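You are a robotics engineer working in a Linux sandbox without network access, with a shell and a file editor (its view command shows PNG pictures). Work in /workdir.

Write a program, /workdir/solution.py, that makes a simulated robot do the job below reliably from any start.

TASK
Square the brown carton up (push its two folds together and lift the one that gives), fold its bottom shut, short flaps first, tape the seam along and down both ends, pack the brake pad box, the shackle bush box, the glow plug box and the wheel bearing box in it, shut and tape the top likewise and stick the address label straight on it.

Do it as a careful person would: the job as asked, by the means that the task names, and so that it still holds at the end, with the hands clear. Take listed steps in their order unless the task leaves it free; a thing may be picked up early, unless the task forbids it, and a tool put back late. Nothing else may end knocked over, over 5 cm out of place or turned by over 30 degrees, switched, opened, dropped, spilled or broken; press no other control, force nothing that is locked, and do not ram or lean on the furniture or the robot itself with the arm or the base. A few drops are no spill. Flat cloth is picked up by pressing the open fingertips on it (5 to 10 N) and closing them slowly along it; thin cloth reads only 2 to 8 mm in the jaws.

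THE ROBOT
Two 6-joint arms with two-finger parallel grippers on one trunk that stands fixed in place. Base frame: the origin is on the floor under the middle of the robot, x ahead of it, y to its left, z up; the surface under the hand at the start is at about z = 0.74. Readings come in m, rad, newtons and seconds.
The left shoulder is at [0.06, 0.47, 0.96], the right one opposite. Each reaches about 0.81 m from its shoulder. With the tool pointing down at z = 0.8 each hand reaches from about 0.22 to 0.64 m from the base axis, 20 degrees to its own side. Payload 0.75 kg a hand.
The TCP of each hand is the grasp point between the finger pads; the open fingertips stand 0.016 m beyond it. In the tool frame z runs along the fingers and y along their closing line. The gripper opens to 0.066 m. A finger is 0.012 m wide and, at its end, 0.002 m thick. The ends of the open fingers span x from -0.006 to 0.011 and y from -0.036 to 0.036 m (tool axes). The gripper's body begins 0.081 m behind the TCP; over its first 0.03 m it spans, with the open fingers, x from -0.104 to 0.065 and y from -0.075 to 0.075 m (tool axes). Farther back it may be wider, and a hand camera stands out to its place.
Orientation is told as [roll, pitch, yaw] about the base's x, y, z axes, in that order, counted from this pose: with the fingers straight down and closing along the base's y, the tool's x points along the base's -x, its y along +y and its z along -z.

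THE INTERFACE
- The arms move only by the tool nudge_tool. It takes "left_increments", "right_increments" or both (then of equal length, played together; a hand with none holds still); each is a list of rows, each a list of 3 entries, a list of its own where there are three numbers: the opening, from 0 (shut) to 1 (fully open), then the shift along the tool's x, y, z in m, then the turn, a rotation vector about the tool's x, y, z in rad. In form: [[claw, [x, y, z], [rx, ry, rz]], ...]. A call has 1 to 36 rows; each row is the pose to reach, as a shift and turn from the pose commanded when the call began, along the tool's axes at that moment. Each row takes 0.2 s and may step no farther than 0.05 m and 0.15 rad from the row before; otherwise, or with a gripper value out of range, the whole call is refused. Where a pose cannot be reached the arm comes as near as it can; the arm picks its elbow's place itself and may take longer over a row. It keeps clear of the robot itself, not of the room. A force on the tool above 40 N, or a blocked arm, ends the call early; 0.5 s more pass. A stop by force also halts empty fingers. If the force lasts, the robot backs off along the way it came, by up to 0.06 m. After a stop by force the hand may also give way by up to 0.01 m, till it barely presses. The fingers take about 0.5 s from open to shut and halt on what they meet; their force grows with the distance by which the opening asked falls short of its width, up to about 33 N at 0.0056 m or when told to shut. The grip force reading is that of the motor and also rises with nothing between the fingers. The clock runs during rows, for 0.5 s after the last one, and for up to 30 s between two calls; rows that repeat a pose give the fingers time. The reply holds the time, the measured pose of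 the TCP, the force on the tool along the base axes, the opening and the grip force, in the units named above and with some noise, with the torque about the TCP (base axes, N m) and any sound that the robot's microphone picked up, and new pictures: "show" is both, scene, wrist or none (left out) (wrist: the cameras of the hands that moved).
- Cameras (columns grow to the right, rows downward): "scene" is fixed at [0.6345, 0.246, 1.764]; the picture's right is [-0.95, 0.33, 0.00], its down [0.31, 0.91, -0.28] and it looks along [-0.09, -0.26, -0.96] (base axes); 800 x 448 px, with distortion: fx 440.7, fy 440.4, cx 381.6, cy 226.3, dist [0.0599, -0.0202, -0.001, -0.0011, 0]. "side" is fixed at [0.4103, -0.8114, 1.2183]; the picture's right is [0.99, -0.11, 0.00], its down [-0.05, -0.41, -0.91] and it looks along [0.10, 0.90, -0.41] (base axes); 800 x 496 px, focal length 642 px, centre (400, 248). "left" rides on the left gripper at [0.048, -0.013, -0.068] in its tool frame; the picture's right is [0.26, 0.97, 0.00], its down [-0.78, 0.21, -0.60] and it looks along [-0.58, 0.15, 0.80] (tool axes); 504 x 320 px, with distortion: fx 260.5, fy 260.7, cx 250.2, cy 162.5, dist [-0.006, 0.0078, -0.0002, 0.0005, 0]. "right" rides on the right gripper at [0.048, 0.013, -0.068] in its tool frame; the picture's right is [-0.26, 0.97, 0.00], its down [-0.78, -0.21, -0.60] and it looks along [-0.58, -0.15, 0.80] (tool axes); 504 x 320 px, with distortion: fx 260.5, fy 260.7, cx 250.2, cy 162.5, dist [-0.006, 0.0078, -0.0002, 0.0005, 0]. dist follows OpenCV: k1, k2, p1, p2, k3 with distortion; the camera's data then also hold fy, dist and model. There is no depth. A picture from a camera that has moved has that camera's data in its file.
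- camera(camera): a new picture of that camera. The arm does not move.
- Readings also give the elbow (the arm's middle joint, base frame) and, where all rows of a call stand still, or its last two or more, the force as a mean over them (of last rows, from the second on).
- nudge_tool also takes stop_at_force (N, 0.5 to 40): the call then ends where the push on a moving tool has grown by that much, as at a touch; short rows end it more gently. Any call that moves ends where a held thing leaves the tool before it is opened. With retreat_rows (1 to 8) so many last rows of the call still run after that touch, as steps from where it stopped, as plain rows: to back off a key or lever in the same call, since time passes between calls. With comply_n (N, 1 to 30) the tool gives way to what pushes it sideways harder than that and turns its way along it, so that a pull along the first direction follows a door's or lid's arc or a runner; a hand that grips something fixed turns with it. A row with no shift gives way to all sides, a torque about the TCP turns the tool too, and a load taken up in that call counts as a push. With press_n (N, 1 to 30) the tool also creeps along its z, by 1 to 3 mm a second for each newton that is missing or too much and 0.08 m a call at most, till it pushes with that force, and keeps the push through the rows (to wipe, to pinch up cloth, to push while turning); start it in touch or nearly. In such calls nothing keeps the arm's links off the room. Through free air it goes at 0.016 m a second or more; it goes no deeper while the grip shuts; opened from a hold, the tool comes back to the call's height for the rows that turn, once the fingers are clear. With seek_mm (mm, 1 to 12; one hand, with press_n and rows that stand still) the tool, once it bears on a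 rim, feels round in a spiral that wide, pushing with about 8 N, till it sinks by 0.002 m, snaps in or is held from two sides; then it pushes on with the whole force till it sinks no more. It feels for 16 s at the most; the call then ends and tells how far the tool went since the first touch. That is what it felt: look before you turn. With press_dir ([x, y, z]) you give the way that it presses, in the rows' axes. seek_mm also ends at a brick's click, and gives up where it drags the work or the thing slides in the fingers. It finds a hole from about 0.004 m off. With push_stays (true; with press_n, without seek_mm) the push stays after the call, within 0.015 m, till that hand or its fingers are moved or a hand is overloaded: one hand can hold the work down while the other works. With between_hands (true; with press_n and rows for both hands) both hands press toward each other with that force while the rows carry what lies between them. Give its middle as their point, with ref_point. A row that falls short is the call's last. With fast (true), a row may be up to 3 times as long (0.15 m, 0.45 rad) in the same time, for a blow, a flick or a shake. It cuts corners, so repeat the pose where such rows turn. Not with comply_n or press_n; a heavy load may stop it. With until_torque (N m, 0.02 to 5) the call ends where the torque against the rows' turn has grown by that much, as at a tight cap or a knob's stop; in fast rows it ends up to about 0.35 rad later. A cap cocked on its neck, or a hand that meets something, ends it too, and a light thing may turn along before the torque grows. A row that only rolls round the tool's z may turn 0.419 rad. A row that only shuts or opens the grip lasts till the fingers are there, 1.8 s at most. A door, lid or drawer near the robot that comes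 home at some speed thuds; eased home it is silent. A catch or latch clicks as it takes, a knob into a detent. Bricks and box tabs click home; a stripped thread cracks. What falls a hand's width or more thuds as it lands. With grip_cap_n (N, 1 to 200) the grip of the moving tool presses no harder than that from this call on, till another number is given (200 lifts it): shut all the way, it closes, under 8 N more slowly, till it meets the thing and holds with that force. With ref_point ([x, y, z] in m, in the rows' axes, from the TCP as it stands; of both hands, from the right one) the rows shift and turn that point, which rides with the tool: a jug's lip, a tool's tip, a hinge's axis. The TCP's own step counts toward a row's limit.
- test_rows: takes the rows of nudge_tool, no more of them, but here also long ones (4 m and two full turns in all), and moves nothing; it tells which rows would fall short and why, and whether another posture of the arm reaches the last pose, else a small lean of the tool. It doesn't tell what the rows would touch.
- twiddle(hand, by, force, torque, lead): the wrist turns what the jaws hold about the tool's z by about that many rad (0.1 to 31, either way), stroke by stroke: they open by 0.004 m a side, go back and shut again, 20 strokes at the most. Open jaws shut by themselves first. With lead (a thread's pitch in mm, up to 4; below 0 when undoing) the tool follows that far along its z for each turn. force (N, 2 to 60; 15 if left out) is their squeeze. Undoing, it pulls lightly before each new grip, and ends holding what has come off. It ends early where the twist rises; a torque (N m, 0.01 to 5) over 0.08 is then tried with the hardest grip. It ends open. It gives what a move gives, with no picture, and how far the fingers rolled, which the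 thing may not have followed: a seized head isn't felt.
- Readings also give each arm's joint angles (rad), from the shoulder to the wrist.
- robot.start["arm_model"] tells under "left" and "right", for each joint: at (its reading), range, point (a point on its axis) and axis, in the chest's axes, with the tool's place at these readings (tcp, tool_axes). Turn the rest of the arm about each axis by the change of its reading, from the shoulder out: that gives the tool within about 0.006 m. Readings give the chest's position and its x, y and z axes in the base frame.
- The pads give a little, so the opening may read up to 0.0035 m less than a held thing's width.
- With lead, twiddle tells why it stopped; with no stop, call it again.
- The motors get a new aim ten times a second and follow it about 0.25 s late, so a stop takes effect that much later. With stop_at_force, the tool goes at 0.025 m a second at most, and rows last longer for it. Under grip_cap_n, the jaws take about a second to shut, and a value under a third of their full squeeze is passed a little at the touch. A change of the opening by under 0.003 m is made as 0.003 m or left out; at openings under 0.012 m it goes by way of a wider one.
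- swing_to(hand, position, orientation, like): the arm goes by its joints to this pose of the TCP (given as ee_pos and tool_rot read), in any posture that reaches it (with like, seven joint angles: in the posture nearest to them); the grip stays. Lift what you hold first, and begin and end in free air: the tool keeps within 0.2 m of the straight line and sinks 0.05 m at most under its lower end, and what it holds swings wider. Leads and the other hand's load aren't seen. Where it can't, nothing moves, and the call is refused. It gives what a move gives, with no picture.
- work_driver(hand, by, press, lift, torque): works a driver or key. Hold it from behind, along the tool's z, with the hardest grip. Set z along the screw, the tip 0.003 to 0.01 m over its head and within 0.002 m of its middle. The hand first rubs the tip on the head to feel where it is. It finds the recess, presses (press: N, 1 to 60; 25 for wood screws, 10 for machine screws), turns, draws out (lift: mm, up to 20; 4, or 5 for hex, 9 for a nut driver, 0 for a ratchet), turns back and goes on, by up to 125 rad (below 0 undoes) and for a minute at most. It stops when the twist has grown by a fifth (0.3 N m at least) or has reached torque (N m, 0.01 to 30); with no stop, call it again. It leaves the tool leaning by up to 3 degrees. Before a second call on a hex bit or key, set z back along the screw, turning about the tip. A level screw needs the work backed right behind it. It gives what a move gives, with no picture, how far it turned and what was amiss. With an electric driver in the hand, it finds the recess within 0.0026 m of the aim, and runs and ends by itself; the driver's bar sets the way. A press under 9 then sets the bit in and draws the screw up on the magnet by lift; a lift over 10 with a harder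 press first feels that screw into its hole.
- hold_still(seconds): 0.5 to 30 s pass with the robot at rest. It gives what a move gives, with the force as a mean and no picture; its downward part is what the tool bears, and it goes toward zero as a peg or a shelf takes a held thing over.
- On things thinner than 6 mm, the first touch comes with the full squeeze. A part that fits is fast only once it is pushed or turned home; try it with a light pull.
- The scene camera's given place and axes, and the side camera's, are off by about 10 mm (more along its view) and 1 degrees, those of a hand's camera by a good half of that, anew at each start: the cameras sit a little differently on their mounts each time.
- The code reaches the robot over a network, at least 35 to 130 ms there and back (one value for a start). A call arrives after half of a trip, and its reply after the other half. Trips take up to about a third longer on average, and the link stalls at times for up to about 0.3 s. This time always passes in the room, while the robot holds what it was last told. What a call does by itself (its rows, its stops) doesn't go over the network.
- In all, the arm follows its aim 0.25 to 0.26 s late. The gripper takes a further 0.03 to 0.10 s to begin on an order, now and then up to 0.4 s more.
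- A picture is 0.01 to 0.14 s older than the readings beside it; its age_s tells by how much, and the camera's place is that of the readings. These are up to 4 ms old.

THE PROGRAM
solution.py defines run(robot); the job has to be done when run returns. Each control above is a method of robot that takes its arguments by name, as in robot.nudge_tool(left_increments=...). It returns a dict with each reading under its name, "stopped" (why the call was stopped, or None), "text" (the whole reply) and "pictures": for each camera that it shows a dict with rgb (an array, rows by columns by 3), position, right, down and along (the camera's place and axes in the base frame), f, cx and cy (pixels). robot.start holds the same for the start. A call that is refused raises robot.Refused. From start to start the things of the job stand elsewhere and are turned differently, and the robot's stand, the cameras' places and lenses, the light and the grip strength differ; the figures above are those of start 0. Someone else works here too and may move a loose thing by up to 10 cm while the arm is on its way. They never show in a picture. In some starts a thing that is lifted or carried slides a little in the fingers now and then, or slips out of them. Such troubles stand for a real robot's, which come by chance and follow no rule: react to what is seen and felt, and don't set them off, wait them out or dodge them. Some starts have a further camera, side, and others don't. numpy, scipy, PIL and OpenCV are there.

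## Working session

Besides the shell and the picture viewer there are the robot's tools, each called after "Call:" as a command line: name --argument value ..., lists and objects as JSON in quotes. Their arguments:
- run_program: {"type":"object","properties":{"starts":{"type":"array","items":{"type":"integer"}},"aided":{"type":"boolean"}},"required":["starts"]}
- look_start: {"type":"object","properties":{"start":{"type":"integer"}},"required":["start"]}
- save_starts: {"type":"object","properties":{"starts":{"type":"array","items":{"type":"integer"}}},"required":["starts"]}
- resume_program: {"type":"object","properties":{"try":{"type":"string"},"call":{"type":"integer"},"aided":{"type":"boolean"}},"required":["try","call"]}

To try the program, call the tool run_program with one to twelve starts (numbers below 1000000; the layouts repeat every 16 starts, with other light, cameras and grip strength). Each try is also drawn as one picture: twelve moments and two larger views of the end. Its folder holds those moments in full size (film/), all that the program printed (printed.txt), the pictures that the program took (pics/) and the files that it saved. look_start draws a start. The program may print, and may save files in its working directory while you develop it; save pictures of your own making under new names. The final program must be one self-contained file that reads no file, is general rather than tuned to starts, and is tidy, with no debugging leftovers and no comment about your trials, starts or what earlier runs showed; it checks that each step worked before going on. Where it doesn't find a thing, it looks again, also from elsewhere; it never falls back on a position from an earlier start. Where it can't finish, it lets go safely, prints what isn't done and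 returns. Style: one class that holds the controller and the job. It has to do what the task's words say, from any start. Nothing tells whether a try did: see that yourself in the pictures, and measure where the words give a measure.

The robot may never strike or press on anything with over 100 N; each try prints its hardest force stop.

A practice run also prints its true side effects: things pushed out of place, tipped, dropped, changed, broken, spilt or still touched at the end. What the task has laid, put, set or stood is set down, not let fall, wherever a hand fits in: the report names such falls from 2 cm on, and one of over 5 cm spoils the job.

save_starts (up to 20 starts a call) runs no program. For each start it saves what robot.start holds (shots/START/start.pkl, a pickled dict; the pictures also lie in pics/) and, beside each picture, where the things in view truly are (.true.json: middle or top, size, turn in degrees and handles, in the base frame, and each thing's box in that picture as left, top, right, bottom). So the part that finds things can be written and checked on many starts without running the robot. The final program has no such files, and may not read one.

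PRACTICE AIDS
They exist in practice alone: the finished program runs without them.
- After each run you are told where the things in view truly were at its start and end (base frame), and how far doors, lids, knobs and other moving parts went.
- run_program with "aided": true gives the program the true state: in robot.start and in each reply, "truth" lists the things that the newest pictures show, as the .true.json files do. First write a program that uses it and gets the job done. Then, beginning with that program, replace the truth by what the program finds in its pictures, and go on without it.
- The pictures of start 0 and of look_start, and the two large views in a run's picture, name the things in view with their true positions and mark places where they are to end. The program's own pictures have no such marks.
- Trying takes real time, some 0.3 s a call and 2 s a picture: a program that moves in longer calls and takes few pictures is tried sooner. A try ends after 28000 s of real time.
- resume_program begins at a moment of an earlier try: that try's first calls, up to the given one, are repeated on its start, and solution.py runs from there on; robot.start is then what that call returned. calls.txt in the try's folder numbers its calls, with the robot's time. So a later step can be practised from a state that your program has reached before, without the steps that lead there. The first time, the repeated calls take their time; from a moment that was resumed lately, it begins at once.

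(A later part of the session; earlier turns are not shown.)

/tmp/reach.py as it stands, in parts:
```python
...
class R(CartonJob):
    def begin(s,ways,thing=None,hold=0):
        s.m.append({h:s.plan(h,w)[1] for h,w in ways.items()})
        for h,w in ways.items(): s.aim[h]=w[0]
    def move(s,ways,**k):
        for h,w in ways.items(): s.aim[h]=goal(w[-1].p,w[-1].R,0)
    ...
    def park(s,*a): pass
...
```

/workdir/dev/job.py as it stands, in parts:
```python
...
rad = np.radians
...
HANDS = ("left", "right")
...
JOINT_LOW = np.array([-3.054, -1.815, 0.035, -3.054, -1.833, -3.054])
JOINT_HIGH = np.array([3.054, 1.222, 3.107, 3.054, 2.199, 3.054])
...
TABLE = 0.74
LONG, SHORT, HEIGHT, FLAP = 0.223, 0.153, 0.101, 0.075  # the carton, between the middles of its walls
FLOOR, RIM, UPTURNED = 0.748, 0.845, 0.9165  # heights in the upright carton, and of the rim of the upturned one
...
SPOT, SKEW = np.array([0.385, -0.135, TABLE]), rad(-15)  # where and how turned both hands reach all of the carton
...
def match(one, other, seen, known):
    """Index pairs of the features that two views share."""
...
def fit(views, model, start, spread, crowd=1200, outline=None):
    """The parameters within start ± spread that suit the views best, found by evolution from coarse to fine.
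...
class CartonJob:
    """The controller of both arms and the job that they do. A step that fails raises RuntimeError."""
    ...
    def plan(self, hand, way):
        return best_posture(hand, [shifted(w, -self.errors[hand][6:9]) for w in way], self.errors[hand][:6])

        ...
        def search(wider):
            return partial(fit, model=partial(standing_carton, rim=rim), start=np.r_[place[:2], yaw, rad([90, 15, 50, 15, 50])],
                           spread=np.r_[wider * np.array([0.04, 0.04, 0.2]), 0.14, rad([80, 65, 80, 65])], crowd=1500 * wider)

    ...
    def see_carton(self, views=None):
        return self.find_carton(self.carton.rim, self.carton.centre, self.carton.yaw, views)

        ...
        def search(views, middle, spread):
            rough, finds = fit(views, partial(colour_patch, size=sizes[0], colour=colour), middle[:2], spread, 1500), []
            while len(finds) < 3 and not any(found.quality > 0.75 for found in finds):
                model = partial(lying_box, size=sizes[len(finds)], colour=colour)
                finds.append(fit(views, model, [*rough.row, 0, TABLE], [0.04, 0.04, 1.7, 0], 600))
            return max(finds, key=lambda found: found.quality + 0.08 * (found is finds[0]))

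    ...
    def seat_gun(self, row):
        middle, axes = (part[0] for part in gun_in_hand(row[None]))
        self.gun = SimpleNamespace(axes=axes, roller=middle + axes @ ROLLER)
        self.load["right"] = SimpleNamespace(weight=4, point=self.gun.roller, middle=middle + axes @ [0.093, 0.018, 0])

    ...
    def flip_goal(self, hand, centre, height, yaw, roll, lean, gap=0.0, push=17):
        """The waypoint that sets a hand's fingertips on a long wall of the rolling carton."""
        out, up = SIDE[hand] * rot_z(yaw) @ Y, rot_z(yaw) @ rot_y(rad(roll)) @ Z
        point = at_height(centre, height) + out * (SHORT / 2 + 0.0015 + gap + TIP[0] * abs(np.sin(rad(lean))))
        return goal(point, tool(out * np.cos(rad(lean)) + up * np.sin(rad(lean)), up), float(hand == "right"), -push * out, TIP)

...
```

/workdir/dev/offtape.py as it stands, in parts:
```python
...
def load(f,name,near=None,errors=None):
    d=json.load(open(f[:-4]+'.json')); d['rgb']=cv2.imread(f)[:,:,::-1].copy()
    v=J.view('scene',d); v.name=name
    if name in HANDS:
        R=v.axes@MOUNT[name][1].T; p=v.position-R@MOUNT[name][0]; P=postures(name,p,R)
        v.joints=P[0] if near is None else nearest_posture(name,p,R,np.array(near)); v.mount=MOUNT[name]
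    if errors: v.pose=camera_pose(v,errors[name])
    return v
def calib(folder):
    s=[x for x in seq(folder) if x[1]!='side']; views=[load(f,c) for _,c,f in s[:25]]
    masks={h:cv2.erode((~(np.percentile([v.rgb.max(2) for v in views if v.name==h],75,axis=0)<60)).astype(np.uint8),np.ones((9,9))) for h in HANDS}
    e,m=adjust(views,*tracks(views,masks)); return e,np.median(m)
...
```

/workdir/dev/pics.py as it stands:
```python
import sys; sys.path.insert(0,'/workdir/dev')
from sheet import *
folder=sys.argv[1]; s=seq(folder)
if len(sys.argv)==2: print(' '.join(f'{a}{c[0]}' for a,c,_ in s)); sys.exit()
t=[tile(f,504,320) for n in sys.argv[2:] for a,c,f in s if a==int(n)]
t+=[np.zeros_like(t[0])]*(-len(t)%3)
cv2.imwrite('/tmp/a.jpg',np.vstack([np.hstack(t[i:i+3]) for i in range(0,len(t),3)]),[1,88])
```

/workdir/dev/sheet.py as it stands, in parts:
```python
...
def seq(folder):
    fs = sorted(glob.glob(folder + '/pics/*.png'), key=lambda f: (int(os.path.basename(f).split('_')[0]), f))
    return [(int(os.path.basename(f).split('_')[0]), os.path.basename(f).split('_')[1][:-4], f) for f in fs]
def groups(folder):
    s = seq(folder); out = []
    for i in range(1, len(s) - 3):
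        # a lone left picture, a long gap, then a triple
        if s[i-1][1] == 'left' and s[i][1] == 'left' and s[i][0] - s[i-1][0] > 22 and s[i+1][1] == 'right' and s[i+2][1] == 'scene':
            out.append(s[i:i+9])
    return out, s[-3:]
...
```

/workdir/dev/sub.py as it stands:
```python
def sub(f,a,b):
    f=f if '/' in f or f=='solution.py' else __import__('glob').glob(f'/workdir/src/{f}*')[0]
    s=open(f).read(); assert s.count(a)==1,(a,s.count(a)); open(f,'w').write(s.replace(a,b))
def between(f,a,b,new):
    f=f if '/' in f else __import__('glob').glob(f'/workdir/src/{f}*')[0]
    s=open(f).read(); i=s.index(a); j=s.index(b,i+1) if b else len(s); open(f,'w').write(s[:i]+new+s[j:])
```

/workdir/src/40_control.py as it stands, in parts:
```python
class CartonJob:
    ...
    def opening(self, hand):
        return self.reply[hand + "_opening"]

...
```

```bash
cd /workdir; python3 - <<'EOF'
import glob,re,numpy as np
# movement of the carton in the bottom's long fold, from the dev logs
for f in sorted(glob.glob('/workdir/runs/1[23]*_start*/log.txt')):
    L=open(f).read().split('\n'); idx=[i for i,l in enumerate(L) if l.startswith('== 5')]
    if not idx: continue
    i=idx[0]; k=next((k for k in range(i+1,len(L)) if L[k].startswith('==')),len(L))
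    S=[l for l in L[i:k] if 'standing_carton' in l and 'confirm' not in l]
    P=[np.array(re.search(r'\[\s*(\S+)\s+(\S+)\s*\]',l).groups(),float) for l in S]
    if len(P)>1: print(f.split('/')[-2][4:],P[0],(1e3*(P[1]-P[0])).round(),S[1].split('flaps')[1],end=' ;; ' if len(P)==2 else ' RETRY ;; ')
EOF
python3 dev/pics.py runs/138_start143;  python3 dev/pics.py runs/138_start140
```

```text
start64 [ 0.396 -0.13 ] [0. 1.]  44/46 81/88 44/46 81/87 ;; start65 [ 0.385 -0.133] [0. 1.]  44/45 88/88 44/45 -14/87 ;; start66 [ 0.39  -0.136] [-2.  2.]  44/46 87/92 43/44 84/90 ;; start83 [ 0.395 -0.132] [-9. -6.]  45/46 88/89 42/42 -15/88 ;; start85 [ 0.385 -0.135] [0. 0.]  42/46 91/90 44/45 -14/89 ;; start88 [ 0.388 -0.134] [1. 2.]  46/46 91/89 45/46 92/88 ;; start89 [ 0.384 -0.134] [0. 3.]  43/45 88/87 46/45 88/87 ;; start90 [ 0.385 -0.139] [-7. -5.]  44/46 88/89 41/41 -12/88 ;; start91 [ 0.385 -0.153] [-1.  3.]  46/46 84/89 46/46 90/89 ;; start100 [ 0.384 -0.144] [1. 1.]  47/46 91/90 46/46 90/90 ;; start103 [ 0.398 -0.13 ] [1. 5.]  45/45 88/89 44/45 83/87 ;; start86 [ 0.386 -0.138] [2. 0.]  46/46 91/88 47/46 90/88 ;; start92 [ 0.386 -0.135] [0. 3.]  45/46 90/88 45/46 83/87 ;; start93 [ 0.387 -0.137] [-1.  3.]  46/46 88/91 45/46 88/87 ;; start94 [ 0.382 -0.137] [0. 0.]  45/46 91/88 43/45 84/88 ;; start95 [ 0.383 -0.134] [0. 2.]  44/46 89/89 44/46 88/87 ;; start98 [ 0.382 -0.137] [0. 3.]  47/46 88/90 44/45 88/88 ;; start109 [ 0.385 -0.134] [0. 2.]  46/46 90/88 45/46 -8/88 ;; start111 [ 0.386 -0.135] [0. 3.]  48/45 87/89 44/45 83/87 ;; start112 [ 0.396 -0.133] [-2.  1.]  46/46 88/88 43/45 84/88 ;; start113 [ 0.385 -0.134] [-1.  4.]  43/46 88/94 45/46 64/92 ;; start117 [ 0.385 -0.136] [-1.  0.]  44/46 90/89 43/45 -12/88 ;; start119 [ 0.397 -0.128] [1. 3.]  46/45 88/88 43/45 91/88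 ;; 0l 0r 0s 0s 5l 6r 8l 9r 12l 13r 15l 16r 19l 20r 24l 25r 28l 29r 33l 34r 37l 38r 40l 41r 45l 46r 49l 50r 51s 55l 56r 57s 61l 62r 63s 65l 66r 67s 71l 72r 73s 99l 100r 101s 103r 104s 112l 113r 114s 117l 118r 119s 126l 127r 128s 150l 151r 152s 155r 156s 164l 165r 166s 169l 170r 171s 177l 178r 179s 181l 182r 183s 186r 187s 198l 200l 222l 223r 224s 226l 227r 228s 230l 231r 232s 234l 235r 236s 239r 240s 251l 253l 291l 292r 293s 295l 296r 297s 299l 300r 301s 304l 305r 306s 322l 323r 324s 327l 328r 329s 335l 336r 337s 339r 340s 345l 346r 347s 350r 360l 361r 362s 365l 372l 373r 374s 376l 377s 381l 394r 405l 406r 407s 410l 422r 433l 434r 435s 438l 450r 461l 462r 463s 466r 467s 473l 474r 475s 477r 478s 487r 488s 498l 499r 500s 503l 504r 505s 511l 512r 513s 515l 516r 517s 520r 521s 531l 533l 570l 571r 572s 574l 575r 576s 578l 579r 580s 582l 583r 584s 586l 587s 593s 605l 606r 607s
0l 0r 0s 0s 5l 6r 8l 9r 12l 13r 15l 16r 19l 20r 24l 25r 28l 29r 33l 34r 37l 38r 40l 41r 45l 46r 49l 50r 51s 53l 54r 55s 59l 60r 61s 88l 89r 90s 93r 94s 102l 103r 104s 107l 108r 109s 116l 117r 118s 141l 142r 143s 146r 147s 155l 156r 157s 160l 161r 162s 169l 170r 171s 173l 174r 175s 177r 178s 188l 190l 229l 230r 231s 233l 234r 235s 237l 238r 239s 242l 243r 244s 260l 261r 262s 265l 266r 267s 273l 274r 275s 277r 278s 283l 284r 285s 289l 299l 300r 301s 303l 304r 305s 310r 322l 323r 324s 327l 336l 337r 338s 341l 355r 365l 366r 367s 371l 385r 395l 396r 397s 400l 413r 424l 425r 426s 428l 429r 430s 434r 446l 447r 448s 451r 452s 458l 459r 460s 462r 463s 471r 472s 482l 483r 484s 487l 488r 489s 495l 496r 497s 499l 500r 501s 503r 504s 513l 515l 551l 552r 553s 555l 556r 557s 559l 560r 561s 563l 564r 565s 567l 568s 574s 586l 587r 588s
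```

```bash
cd /workdir; python3 dev/pics.py runs/138_start140 285 289 301 305 310 324 327 338 341; cat > /tmp/c.py <<'EOF'
import sys; sys.path.insert(0,'/workdir/dev')
from offtape import *
folder='runs/138_start143'; e,m=calib(folder); s=seq(folder); print({h:np.degrees(e[h][:6]).round(1) for h in HANDS},{h:(1e3*e[h][6:9]).round() for h in HANDS}); pickle.dump(e,open('/tmp/e143.pkl','wb'))
for a in (164,177,234):
    V=[load(f,c,None,e) for n,c,f in s if a<=n<a+3]
    f=fit(V,partial(standing_carton,rim=UPTURNED),np.r_[0.385,-0.135,SKEW,rad([90,15,50,15,50])],np.r_[0.04,0.04,0.2,0.14,rad([80,65,80,65])],1500)
    print(a,f.row[:2].round(3),np.degrees(f.row[2:]).round(),'%.2f'%f.quality,flush=True)
EOF
python3 /tmp/c.py; grep -h "held_gun" runs/13[04]_start*/log.txt | awk '{print $NF}' | sort -n | tr '\n' ' '; grep -h "held_gun" runs/13[04]_start*/log.txt | head -5; cat src/66_flip.py | sed -n 1,45p
```

```text
{'left': array([-0.9, -0. , -0.4,  2.9,  1. ,  1.5]), 'right': array([ 0.5, -0. , -0.2, -0.6, -3.1,  1.3])} {'left': array([ 3.,  1., -1.]), 'right': array([-8., -6., -2.])}
164 [ 0.389 -0.135] [-15.  87.  -2.  91.  -0.  85.] 0.82
177 [ 0.389 -0.133] [-15.  88.  47.  88.  44.  86.] 0.81
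234 [ 0.389 -0.131] [-15.  88.  53.  85.  53.  84.] 0.79
48.4 48.8 49.3 49.4 49.5 49.7 49.7 49.8 49.9 50.0 50.1 50.2 50.2 50.2 50.3 50.3 50.4 50.4 50.5 50.5 50.6 50.7 50.7 50.9 50.9 50.9 51.0 51.0 51.0 51.0 51.1 51.5 51.5 51.6 51.7 51.8 52.0 52.2 52.3 52.3 52.4 52.5 52.5 52.8 53.0 53.7 53.7 53.8 54.0    ~ measure_gun held_gun 2 [-0.011 -0.033] 49 q0.66 roller [ 0.421 -0.158  1.014] d 49.4
   ~ measure_gun held_gun 2 [-0.013 -0.029] 50 q0.69 roller [ 0.435 -0.136  1.012] d 50.3
   ~ measure_gun held_gun 2 [-0.013 -0.03 ] 50 q0.68 roller [ 0.436 -0.148  0.94 ] d 50.0
   ~ measure_gun held_gun 2 [-0.013 -0.031] 52 q0.64 roller [ 0.428 -0.146  1.012] d 51.5
   ~ measure_gun held_gun 2 [-0.014 -0.032] 51 q0.68 roller [ 0.431 -0.149  0.943] d 50.9

    # ---- Turning over

    def flip_goal(self, hand, centre, height, yaw, roll, lean, gap=0.0, push=17):
        """The waypoint that sets a hand's fingertips on a long wall of the rolling carton."""
        out, up = SIDE[hand] * rot_z(yaw) @ Y, rot_z(yaw) @ rot_y(rad(roll)) @ Z
        point = at_height(centre, height) + out * (SHORT / 2 + 0.0015 + gap + TIP[0] * abs(np.sin(rad(lean))))
        return goal(point, tool(out * np.cos(rad(lean)) + up * np.sin(rad(lean)), up), float(hand == "right"), -push * out, TIP)

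    def flip(self, carton, place):
        """Lifts the carton between both hands and rolls it upright: the right drives, the left is the pivot."""
        def both(centre, height, yaw, roll, lean, *press):
            return (self.flip_goal("left", centre, height, yaw, 0, 50, *press),
                    self.flip_goal("right", centre, height, yaw, roll, lean, *press))

        def do(stages, **options):
            self.move(dict(zip(HANDS, zip(*stages))), **options)

        c, yaw = carton.centre, carton.yaw
        reach = [both(c, 0.953, yaw, 0, 40, 0.05, 0), both(c, 0.856, yaw, 0, 40, 0.02, 0), both(c, 0.856, yaw, 0, 40, 0.004, 0)]
        slide = [both(c, 0.856, yaw, 0, 40, 0, 6), both(place, 0.856, 0, 0, 40, 0, 6), both(place, 0.856, 0, 0, 40, 0.008, 0)]
        take = [both(place, 0.853, 0, 0, 12, 0.008, 0), both(place, 0.853, 0, 0, 12)]
        lift = [both(place, 0.876, 0, 0, 11), both(place, 0.93, 0, 0, 5)]
        roll = [both(place, 0.93, 0, -angle, lean) for angle, lean in ((60, 0), (120, 0), (180, -5))]
        lower = [both(place, height, 0, -180, -12) for height in (0.83, 0.818, 0.810, 0.803, 0.796)]
        self.begin(dict(zip(HANDS, zip(*reach, *slide, *take, *lift, *roll, *lower))), carton)
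        do(reach)
        do(slide, step=0.008)
        do(take, step=0.005, hold=2)
        do(lift, step=0.012, turn=0.03)
        self.peek()
        do(roll, turn=0.06)
        self.peek()
        for stage in lower:
            do([stage], step=0.007, turn=0.015)
            if min(self.pose(h)[0][2] - self.aim[h].p[2] for h in HANDS) > 0.003:
                break
        self.peek()
        height = self.where("right")[2]
        do([both(place, height, 0, -180, -12, 0.004, 0), both(place, height + 0.01, 0, -180, -25, 0.02, 0),
            both(place, 0.95, 0, -180, -30, 0.05, 0)])

    def spread(self, carton):
        """Bends the long top flaps out, so that they stay out of the way."""
        def both(angle, push=0, radius=0.057):
```

View /tmp/a.jpg

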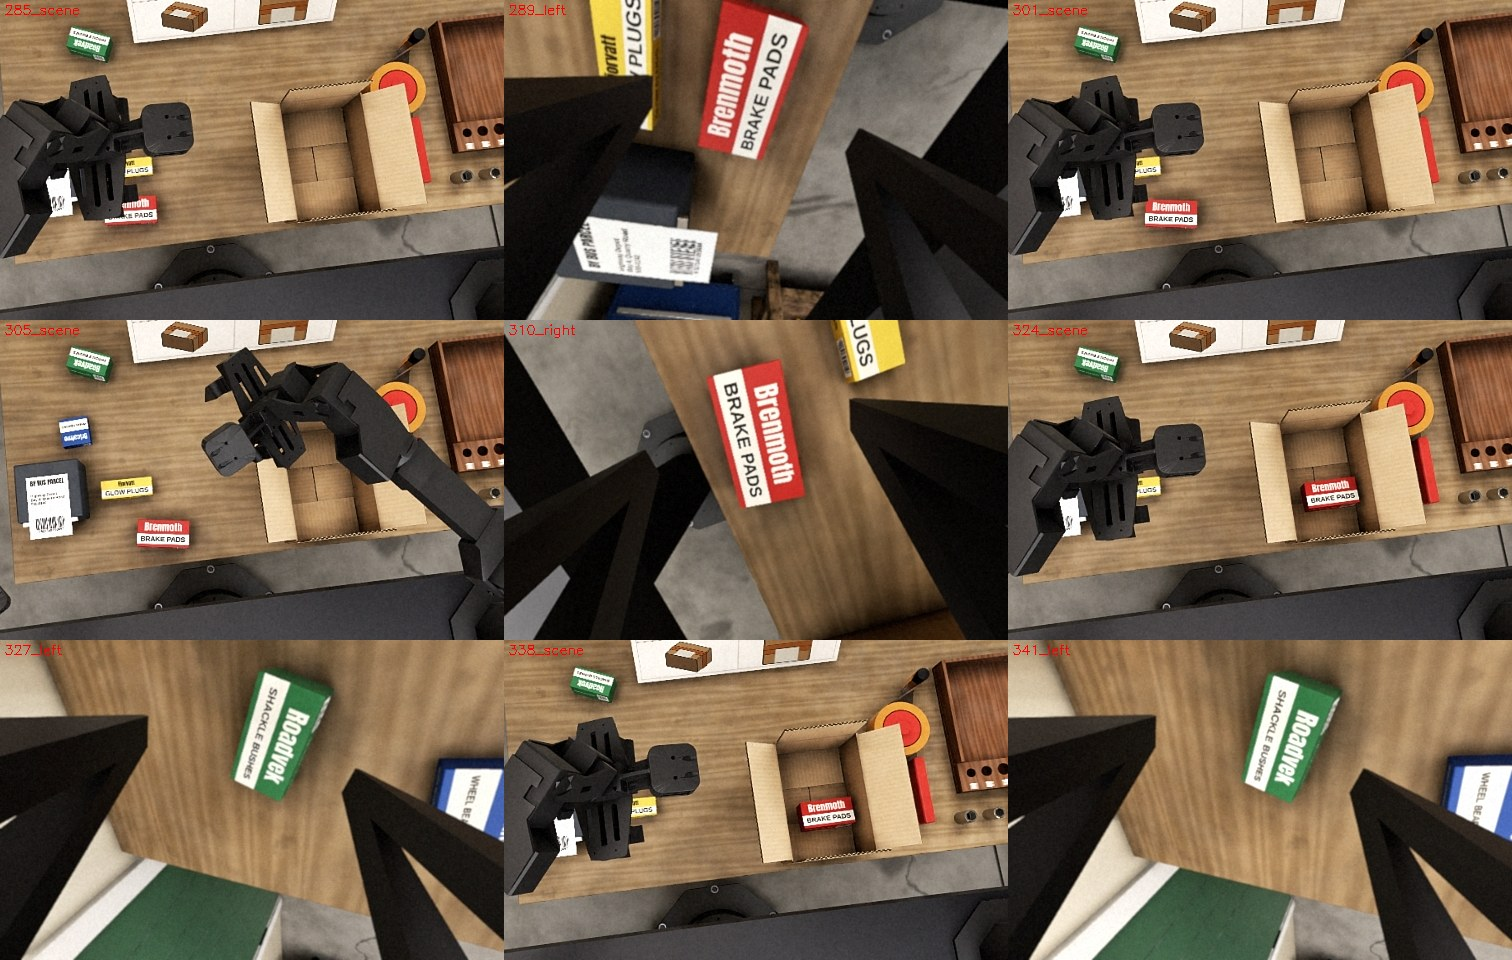

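```bash
cd /workdir; python3 - <<'EOF'
import glob,re,numpy as np,collections
W={'brake':52,'shack':44,'glow ':36,'wheel':56}; D=collections.defaultdict(list)
for f in sorted(glob.glob('/workdir/runs/1[23]*_start*/log.txt')):
    L=[l for l in open(f) if re.match(r'\d+ t\d+ pick ',l) or '~ pick' in l]
    for i,l in enumerate(L):
        if '~ pick' in l and i+2<len(L) and '~' not in L[i+1]+L[i+2]:
            n=l.split('~ pick ')[1][:5]; o=float(re.search(r' o([\d.]+)',L[i+2]).group(1))*1e3
            D[n].append((round(o-W[n]),f.split('/')[-2][9:]))
for n,d in D.items(): print(n,sorted(collections.Counter(x for x,_ in d).items()),[x for x in d if x[0]>1 or x[0]<-4])
EOF
cat > /tmp/r2.py <<'EOF'
import sys,pickle; sys.path.insert(0,'/workdir/dev')
from job import *
NS=SimpleNamespace; np.set_printoptions(precision=2,suppress=True,linewidth=200)
j=CartonJob(NS(start=pickle.load(open('/workdir/shots/0/start.pkl','rb')))); end=LONG/2+0.0135
for tag,E in (('zero',None),('143',pickle.load(open('/tmp/e143.pkl','rb')))):
  if E: j.errors=E
  c=NS(centre=np.array([0.389,-0.133,TABLE]),yaw=rad(-15),rim=UPTURNED)
  for d in (47,49,51,53,55):
    j.seat_gun(np.array([-0.012,-0.029,rad(d),0])); at=partial(j.gun_goal,c); o=[]
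    for a in [(end-0.04,0,15,0,0,-0.24),(end+0.02,-0.04,2,0,0,-0.13),(end+0.015,-0.054,-5),(end,-0.054,-5),(end,-0.035,-3),(end,-0.012,0),(end-0.002,0.008,4),(0,0,16),(-end,-0.052,62)]:
        w=at(*a); q,l=j.plan('right',[w]); o.append('%.2f'%l+('' if q is None or l>0.29 else '(j%d)'%np.argmin(np.r_[np.minimum(q-JOINT_LOW,JOINT_HIGH-q),q[2]-0.4])))
    print(tag,d,*o)
EOF
python3 /tmp/r2.py
```

```text
brake [(-52, 3), (0, 36), (14, 1)] [(-52, '66'), (14, '66'), (-52, '85'), (-52, '103')]
shack [(-44, 3), (-1, 39), (0, 3), (1, 2), (4, 1), (7, 1)] [(7, '92'), (4, '92'), (-44, '92'), (-44, '112'), (-44, '117')]
glow  [(-1, 36), (0, 6), (2, 2), (3, 2), (4, 2)] [(3, '103'), (2, '103'), (4, '103'), (3, '93'), (2, '109'), (4, '119')]
wheel [(-56, 3), (-1, 28), (0, 15), (10, 1)] [(-56, '88'), (-56, '93'), (-56, '94'), (10, '119')]
zero 47 0.31 0.31 0.31 0.31 0.31 0.31 0.31 0.31 0.31
zero 49 0.31 0.31 0.30 0.31 0.31 0.31 0.31 0.31 0.31
zero 51 0.31 0.31 0.24(j6) 0.31 0.31 0.31 0.31 0.31 0.31
zero 53 0.31 0.31 0.17(j6) 0.31 0.31 0.30 0.31 0.31 0.31
zero 55 0.31 0.31 0.08(j6) 0.27(j6) 0.25(j6) 0.24(j6) 0.31 0.31 0.31
143 47 0.31 0.31 0.23(j6) 0.31 0.31 0.31 0.31 0.31 0.31
143 49 0.31 0.31 0.16(j6) 0.31 0.31 0.30 0.31 0.31 0.31
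143 51 0.31 0.31 0.06(j6) 0.26(j6) 0.25(j6) 0.24(j6) 0.31 0.31 0.31
143 53 0.31 0.31 -0.09(j6) 0.20(j6) 0.17(j6) 0.17(j6) 0.26(j6) 0.31 0.31
143 55 0.31 0.31 -9.00 0.11(j6) 0.08(j6) 0.08(j6) 0.19(j6) 0.31 0.31
```

```bash
cd /workdir; python3 - <<'EOF'
import glob,re,numpy as np
o=[]
for f in sorted(glob.glob('/workdir/runs/1[23]*_start*/log.txt')):
    L=open(f).read().split('\n'); idx=[i for i,l in enumerate(L) if l.startswith('== 16')]
    if not idx: continue
    i=idx[0]; k=next((k for k in range(i+1,len(L)) if L[k].startswith('==')),len(L))
    S=[l for l in L[i:k] if 'standing_carton' in l and 'confirm' not in l]
    if len(S)>1: o.append(' '.join(S[1].split('flaps')[1].split()[::2]))
print(o)
import sys; sys.path.insert(0,'/workdir/dev')
from sub import sub,between
sub('40','return -0.008 < self.opening(hand) - width < 0.006','return abs(self.opening(hand) - width) < 0.008')
sub('64','at(end + 0.015, -0.054, -5)]','at(end + 0.015, -0.054, -1)]')
between('66','    def flip(self, carton, place):','        take = [','''    def clamp(self, centre, height, yaw, roll, lean, *press):
        return (self.flip_goal("left", centre, height, yaw, 0, 50, *press),
                self.flip_goal("right", centre, height, yaw, roll, lean, *press))

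    def slide(self, carton, place, yaw, later=()):
        """Slides the upturned carton to a place between both hands, in postures that serve for the later stages too."""
        reach = [self.clamp(carton.centre, height, carton.yaw, 0, 40, gap, 0)
                 for height, gap in ((0.953, 0.05), (0.856, 0.02), (0.856, 0.004))]
        slide = [self.clamp(carton.centre, 0.856, carton.yaw, 0, 40, 0, 6), self.clamp(place, 0.856, yaw, 0, 40, 0, 6),
                 self.clamp(place, 0.856, yaw, 0, 40, 0.008, 0)]
        self.begin(paired([*reach, *slide, *later]), carton)
        self.move(paired(reach))
        self.move(paired(slide), step=0.008)

    def centred(self):
        """The carton; if it is still empty and has slid off the spot, it is brought back first."""
        carton = self.see_carton()
        if carton.rim == RIM or np.linalg.norm(carton.centre - self.spot) < 0.014 and abs(carton.yaw - SKEW) < rad(3.5):
            return carton
        self.slide(carton, self.spot, SKEW)
        self.move(paired([self.clamp(self.spot, height, SKEW, 0, 40, gap, 0) for height, gap in ((0.856, 0.02), (0.953, 0.05))]))
        self.park()
        return self.see_carton()

    def flip(self, carton, place):
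        """Lifts the carton between both hands and rolls it upright: the right drives, the left is the pivot."""
        def do(stages, **options):
            self.move(paired(stages), **options)

        both = self.clamp
''')
sub('66','''        self.begin(dict(zip(HANDS, zip(*reach, *slide, *take, *lift, *roll, *lower))), carton)
        do(reach)
        do(slide, step=0.008)
''','''        self.slide(carton, place, 0, take + lift + roll + lower)
''')
sub('66','''        self.begin(dict(zip(HANDS, zip(*inside, *bend, *leave))), carton)
        self.move(dict(zip(HANDS, zip(*inside))))
        self.move(dict(zip(HANDS, zip(*bend))), step=0.012, hold=3)
''','''        self.begin(paired(inside + bend + leave), carton)
        self.move(paired(inside))
        self.move(paired(bend), step=0.012, hold=3)
''')
sub('66','self.move(dict(zip(HANDS, zip(*leave))), step=0.02)','self.move(paired(leave), step=0.02)')
sub('60','self.move(dict(zip(HANDS, zip(*[both(*stage) for stage in stages]))), step=step, hold=1)','self.move(paired([both(*stage) for stage in stages]), step=step, hold=1)')
sub('10','''def steps(a, b, step, turn):''','''def paired(stages):
    """The ways of both hands through stages that each hold a left and a right waypoint."""
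    return dict(zip(HANDS, zip(*stages)))


def steps(a, b, step, turn):''')
EOF
sed -n 1,32p src/62_flaps.py; grep -n "dict(zip(HANDS" src/*
```

```text
['36/36 40/39', '39/40 37/37', '35/34 39/40', '40/39 40/39', '36/34 39/40', '34/34 39/39', '32/33 41/40', '33/34 39/39', '39/39 39/39', '39/39 39/39', '41/39 38/39', '42/40 39/39', '42/39 42/40', '43/39 42/39', '40/39 41/39', '41/39 39/39', '38/38 39/38', '41/39 38/39', '39/39 39/39', '38/39 41/40', '39/39 38/39', '40/39 39/39']
    # ---- Flaps

    def fold_pair(self, carton, half, height, start, end, push):
        """Folds the flaps on the left and on the right inward together, each with a shut hand."""
        axes = rot_z(wrap(carton.yaw, np.pi / 2))

        def both(angle, gap, force, radius=0.055):
            poses = []
            for h in HANDS:
                out = SIDE[h] * axes[:, 1]
                R, normal = tool(slant(out, 47), -out), slant(out, 90 - angle)
                point = at_height(carton.centre, height) + half * out + radius * slant(-out, angle)
                poses.append(goal(point + normal * (0.002 + gap + TIP[0] * abs(normal @ R[:, 0])), R, 0,
                                  -force * normal, TIP))
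            return poses

        before = [both(0, 0.04 - 0.1 * np.sin(rad(start)), 0, 0.11), both(start, 0.02, 0)]
        fold = [both(angle, 0, push * max(angle, 0) / end) for angle in np.linspace(start, end, 8)]
        self.begin(dict(zip(HANDS, zip(*before, *fold))), carton)
        self.move(dict(zip(HANDS, zip(*before))))
        self.move(dict(zip(HANDS, zip(*fold))), step=0.012, hold=1)
        self.peek()
        self.move(dict(zip(HANDS, zip(both(75, 0, 2), both(55, 0, 1), both(45, 0.04, 0)))), step=0.02)

    def crease(self, hand, hinge, out, camera, lean):
        """Squeezes a half folded flap against the inside of its wall, so that it stays down."""
        def astride(inward, height, grip, lean=0):
            R = tool(slant(out, lean) + 0.3 * camera, camera)
            return self.within_reach(hand, goal(hinge - inward * out + height * Z - 0.018 * camera, R, grip, by=TIP))

        down = [astride(0.008, 0.10, 1, lean), astride(0.012, 0.02, 1, lean / 2), astride(0.012, -0.032, 1)]
        self.begin({hand: down})
src/10_math.py:68:    return dict(zip(HANDS, zip(*stages)))
src/62_flaps.py:19:        self.begin(dict(zip(HANDS, zip(*before, *fold))), carton)
src/62_flaps.py:20:        self.move(dict(zip(HANDS, zip(*before))))
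src/62_flaps.py:21:        self.move(dict(zip(HANDS, zip(*fold))), step=0.012, hold=1)
src/62_flaps.py:23:        self.move(dict(zip(HANDS, zip(both(75, 0, 2), both(55, 0, 1), both(45, 0.04, 0)))), step=0.02)
```

```bash
cd /workdir; ls src dev; wc -l src/*; cat src/62_flaps.py; cat src/90_job.py
```

```text
dev:
__pycache__
base0.py
build.sh
cal.py
calx.py
caly.py
calz.py
core.py
crop.py
design.py
devjob.py
dr.py
dry.py
dry2.py
ends.py
ev1.py
ev2.py
ev3.py
ev4.py
ev5.py
ev6.py
ev7.py
ev8.py
ev9.py
fg.py
fg2.py
final.sh
final_v135.py
final_v138.py
fitarm.py
fl.py
fl2.py
fric.py
full.py
grid.py
gunv.py
job.py
job_old.py
lay.py
lg.sh
mont.py
off.py
offtape.py
ortho.py
pics.py
plot.py
recal.py
rect.py
reg.py
roll.py
sfm.py
sheet.py
show.sh
sol_all.py
sol_drop.py
src_126
src_130
steps.py
sub.py
sum.py
t.py
top.py
vw.py

src:
00_head.py
10_math.py
15_shapes.py
20_calib.py
30_vision.py
40_control.py
50_find.py
60_square.py
62_flaps.py
64_tape.py
66_flip.py
70_pack.py
80_label.py
90_job.py
    75 src/00_head.py
   160 src/10_math.py
    57 src/15_shapes.py
   110 src/20_calib.py
   262 src/30_vision.py
   237 src/40_control.py
   161 src/50_find.py
   125 src/60_square.py
    75 src/62_flaps.py
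   191 src/64_tape.py
    93 src/66_flip.py
   115 src/70_pack.py
    60 src/80_label.py
   134 src/90_job.py
  1855 total
    # ---- Flaps

    def fold_pair(self, carton, half, height, start, end, push):
        """Folds the flaps on the left and on the right inward together, each with a shut hand."""
        axes = rot_z(wrap(carton.yaw, np.pi / 2))

        def both(angle, gap, force, radius=0.055):
            poses = []
            for h in HANDS:
                out = SIDE[h] * axes[:, 1]
                R, normal = tool(slant(out, 47), -out), slant(out, 90 - angle)
                point = at_height(carton.centre, height) + half * out + radius * slant(-out, angle)
                poses.append(goal(point + normal * (0.002 + gap + TIP[0] * abs(normal @ R[:, 0])), R, 0,
                                  -force * normal, TIP))
            return poses

        before = [both(0, 0.04 - 0.1 * np.sin(rad(start)), 0, 0.11), both(start, 0.02, 0)]
        fold = [both(angle, 0, push * max(angle, 0) / end) for angle in np.linspace(start, end, 8)]
        self.begin(dict(zip(HANDS, zip(*before, *fold))), carton)
        self.move(dict(zip(HANDS, zip(*before))))
        self.move(dict(zip(HANDS, zip(*fold))), step=0.012, hold=1)
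        self.peek()
        self.move(dict(zip(HANDS, zip(both(75, 0, 2), both(55, 0, 1), both(45, 0.04, 0)))), step=0.02)

    def crease(self, hand, hinge, out, camera, lean):
        """Squeezes a half folded flap against the inside of its wall, so that it stays down."""
        def astride(inward, height, grip, lean=0):
            R = tool(slant(out, lean) + 0.3 * camera, camera)
            return self.within_reach(hand, goal(hinge - inward * out + height * Z - 0.018 * camera, R, grip, by=TIP))

        down = [astride(0.008, 0.10, 1, lean), astride(0.012, 0.02, 1, lean / 2), astride(0.012, -0.032, 1)]
        self.begin({hand: down})
        self.go(hand, *down, step=0.015)
        for grip in (0.6, 0.3, 0.2):
            with suppress(RuntimeError):  # the yielding flap is taken for a thing that slips out
                self.go(hand, astride(0.033 * grip - 0.003, -0.032, grip), step=0.005, hold=1)
        self.peek()
        self.go(hand, astride(0.025, -0.032, 0.9), astride(0.02, 0.02, 0.9, lean / 2), astride(0.01, 0.10, 0.9, lean))

    def turn_standing(self, carton, yaw, place):
        """Takes the upturned carton by a long flap, and turns and moves it."""
        first, last = (wrap(angle + np.pi / 4) - np.pi / 4 for angle in (carton.yaw, yaw))

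        def held(share, lift=0.008, grip=0):
            along = rot_z(first + share * (last - first)) @ X
            middle = carton.centre + share * (place - carton.centre)
            return goal(at_height(middle, 0.974 + lift) + SHORT / 2 * np.cross(along, Z), tool(Z, -along), grip)

        reach = [self.within_reach("right", held(0, 0.06, 0.7)), held(0, 0, 0.7)]
        carry = [held(share) for share in np.linspace(0, 1, 5)] + [held(1, -0.002)]
        self.begin({"right": reach + carry}, carton)
        self.go("right", *reach)
        self.grip("right", 0)
        self.go("right", *carry, step=0.02, turn=0.08, hold=1)
        self.let_go("right", 0.5, 0.05 * Z)


    def fold_short_top(self, carton, out):
        """Pushes a short top flap over with one finger of the open right hand, then creases it."""
        hinge, camera = at_height(carton.centre, RIM - 0.0055) + LONG / 2 * out, np.cross(Z, out) * np.sign(-out[0])

        def astride(inward, height, grip):
            return goal(hinge - inward * out + height * Z, tool(Z, camera), grip, by=TIP)

        reach = [self.within_reach("right", astride(-0.055, 0.11, 0.5)), self.within_reach("right", astride(-0.04, 0.05, 0.5))]
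        fold = [self.within_reach("right", astride(-0.02, 0.045, 0.7)), astride(0.005, 0.03, 1), astride(0.012, 0.01, 1), astride(0.012, -0.032, 1)]
        self.begin({"right": reach + fold}, carton)
        self.go("right", *reach)
        self.go("right", *fold, step=0.012)
        self.peek()
        for grip in (0.6, 0.3, 0.2):
            with suppress(RuntimeError):  # the yielding flap is taken for a thing that slips out
                self.go("right", astride(0.033 * grip - 0.003, -0.032, grip), step=0.005, hold=1)
        self.peek()
        self.go("right", astride(0.025, -0.032, 0.9), astride(0.02, 0.02, 0.9), self.within_reach("right", astride(0.01, 0.10, 0.9)))

    # ---- The job

    def square_up(self):
        def room(place):
            w = goal(place + 0.115 * Y, tool(slant(Y, 24), -Y), by=NAIL)
            return np.vstack([footprint(place, 0, 0.25, LONG), w.p + hand_points(0) @ w.R.T])

        self.open_flat(self.find_lying(), self.roomiest([np.array([0.455, y, TABLE]) for y in (-0.13, -0.145, -0.16, -0.175)], room))

    def fold_bottom_ends(self):
        self.fold_pair(self.see_carton(), LONG / 2, UPTURNED - 0.0045, 0, 100, 4)
        self.park()
        carton = self.see_carton()
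        for h, lean in (("left", 20), ("right", 10)):
            out = SIDE[h] * rot_z(wrap(carton.yaw, np.pi / 2)) @ Y
            self.crease(h, at_height(carton.centre, UPTURNED - 0.0045) + LONG / 2 * out, out, SIDE[h] * np.cross(Z, out), lean)
            self.park(h)

    def fold_top_ends(self):
        carton = self.see_carton()
        for end in (1, -1):
            self.fold_short_top(carton, end * rot_z(carton.yaw) @ X)

    def fold_sides(self):
        carton = self.see_carton()
        self.fold_pair(carton, SHORT / 2, carton.rim, min(*carton.flaps["long"], 0), 90, 6)

    def tape(self):
        carton = self.see_carton()
        self.take_gun(self.ready_gun())
        self.measure_gun(carton)
        self.hold_flaps(carton)
        self.run_tape(carton)
        self.put_gun_back()
        self.go("left", shifted(self.aim["left"], 0.06 * Z + 0.04 * Y))

    def turn_over(self):
        def room(place):
            low = [self.flip_goal("right", place, *pose) for pose in ((0.853, 0, 0, 12, 0.008), (0.803, 0, -180, -12))]
            low.append(self.flip_goal("left", place, 0.803, 0, 0, 50, 0.02))
            return np.vstack([footprint(place, 0, LONG + 0.04, SHORT)] + [w.p + hand_points(OPENING * w.grip) @ w.R.T for w in low])

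        places = [np.array([self.spot[0], -0.12 + aside, TABLE]) for aside in sorted(np.arange(-0.04, 0.041, 0.01), key=abs)]
        self.flip(self.see_carton(), self.roomiest(places, room))

    def packing_place(self):
        places = [np.array([self.spot[0], y, TABLE]) for y in (-0.24, -0.22, -0.2, -0.18)]
        return self.roomiest(places, lambda place: footprint(place, 0, LONG, SHORT + 0.02))

    def pack(self, name):
        if self.attempt:
            self.boxes[name] = self.find_box(name)
        if not (self.move_box(name) or self.move_box(name)):
            raise RuntimeError(f"the {name} is not within the right hand's reach yet")

    def put_label(self):
        carton = self.see_carton()
        self.begin({"left": [watching(self.label.centre, Y, 0, 0.28)]}, hold=1)
        self.label = self.find_label()
        self.take_label(self.label)
        self.stick_label(carton)

    def stands(self, rim, place, yaw, play=1):
        carton = self.find_carton(rim, place, yaw)
        return np.linalg.norm(carton.centre - place) < 0.025 * play and abs(carton.yaw - yaw) < rad(7) * play

    def steps(self):
        """What is to be done, how it is done, and how to see that it is."""
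        def shut(side, fold_ends):
            return [(f"fold the {side}'s short flaps", fold_ends, partial(self.has_flaps, "short", 60, 180)),
                    (f"fold the {side}'s long flaps", self.fold_sides, partial(self.has_flaps, "long", 25, 180)),
                    (f"tape the {side}", self.tape, lambda: not self.gun_out and self.is_taped())]

        bottom = shut("bottom", self.fold_bottom_ends)
        bottom.insert(1, ("turn the carton lengthwise", lambda: self.turn_standing(self.see_carton(), SKEW, self.spot),
                          lambda: self.stands(UPTURNED, self.spot, SKEW)))
        return [("look the table over", self.survey, lambda: self.spot is not None),
                ("square the carton up", self.square_up, lambda: self.find_lying().shear > rad(75)),
                ("stand the carton on its top", lambda: self.stand_up(self.find_lying(), self.spot),
                 lambda: self.stands(UPTURNED, self.spot, np.pi / 2, 3) and np.median(np.abs(self.carton.row[4:])) < rad(30)),
                *bottom,
                ("turn the carton over", self.turn_over, self.is_upright),
                ("spread the top's long flaps", lambda: self.spread(self.see_carton()), partial(self.has_flaps, "long", -180, -30)),
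                ("make room for packing", lambda: self.drag(self.see_carton(), self.packing_place(), 0),
                 lambda: self.stands(RIM, self.packing_place(), 0, 1.5)),
                *[(f"pack the {name}", partial(self.pack, name), partial(self.is_packed, name)) for name in BOXES],
                ("bring the carton back", lambda: self.drag(self.see_carton(), self.spot, SKEW), lambda: self.stands(RIM, self.spot, SKEW)),
                *shut("top", self.fold_top_ends),
                ("stick the label on", self.put_label, self.is_labelled)]

    def withdraw(self):
        """Sets down what the hands hold and takes them clear of the work."""
        troubles = RuntimeError, self.robot.Refused
        with suppress(*troubles):
            if self.load["right"] and self.holds("right", 0.024):
                rise = max(self.carton.rim + 0.09 - self.where("right", self.load["right"].point)[2], 0) * Z
                self.go("right", *[self.within_reach("right", shifted(self.aim["right"], shift)) for shift in (rise, rise - 0.05 * Y)])
                self.put_gun_back()
            if self.carried and self.holds(self.carried.hand, self.carried.width):
                self.set_down(self.carried.hand, *self.carried.back)
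        self.carried = self.load["right"] = None
        for h in HANDS:
            with suppress(*troubles):
                self.grip(h, min(1, (self.opening(h) + 0.012) / OPENING), grip_cap_n=200)
            with suppress(*troubles):
                back = shifted(self.aim[h], -0.025 * self.aim[h].R[:, 2])
                self.go(h, *[self.within_reach(h, shifted(back, rise * max(0, 1.02 - back.p[2]) * Z)) for rise in (0, 0.3, 0.6, 1)])
        with suppress(*troubles):
            self.park()

    def accomplish(self, task, act, done):
        """Does a step, again if it does not show as done; tells whether it does in the end."""
        for self.attempt in range(4):
            try:
                act()
                self.park()
            except (RuntimeError, self.robot.Refused) as trouble:
                print(f"{task}: {trouble}")
                self.withdraw()
            with suppress(RuntimeError, self.robot.Refused):
                if done():
                    return True
        return False

    def work(self):
        steps = self.steps()
        while steps and self.accomplish(*steps[0]):
            steps.pop(0)
        print("Not done: " + ", ".join(task for task, _, _ in steps) if steps else "The carton is packed, taped and labelled.")


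def run(robot):
    CartonJob(robot).work()
```

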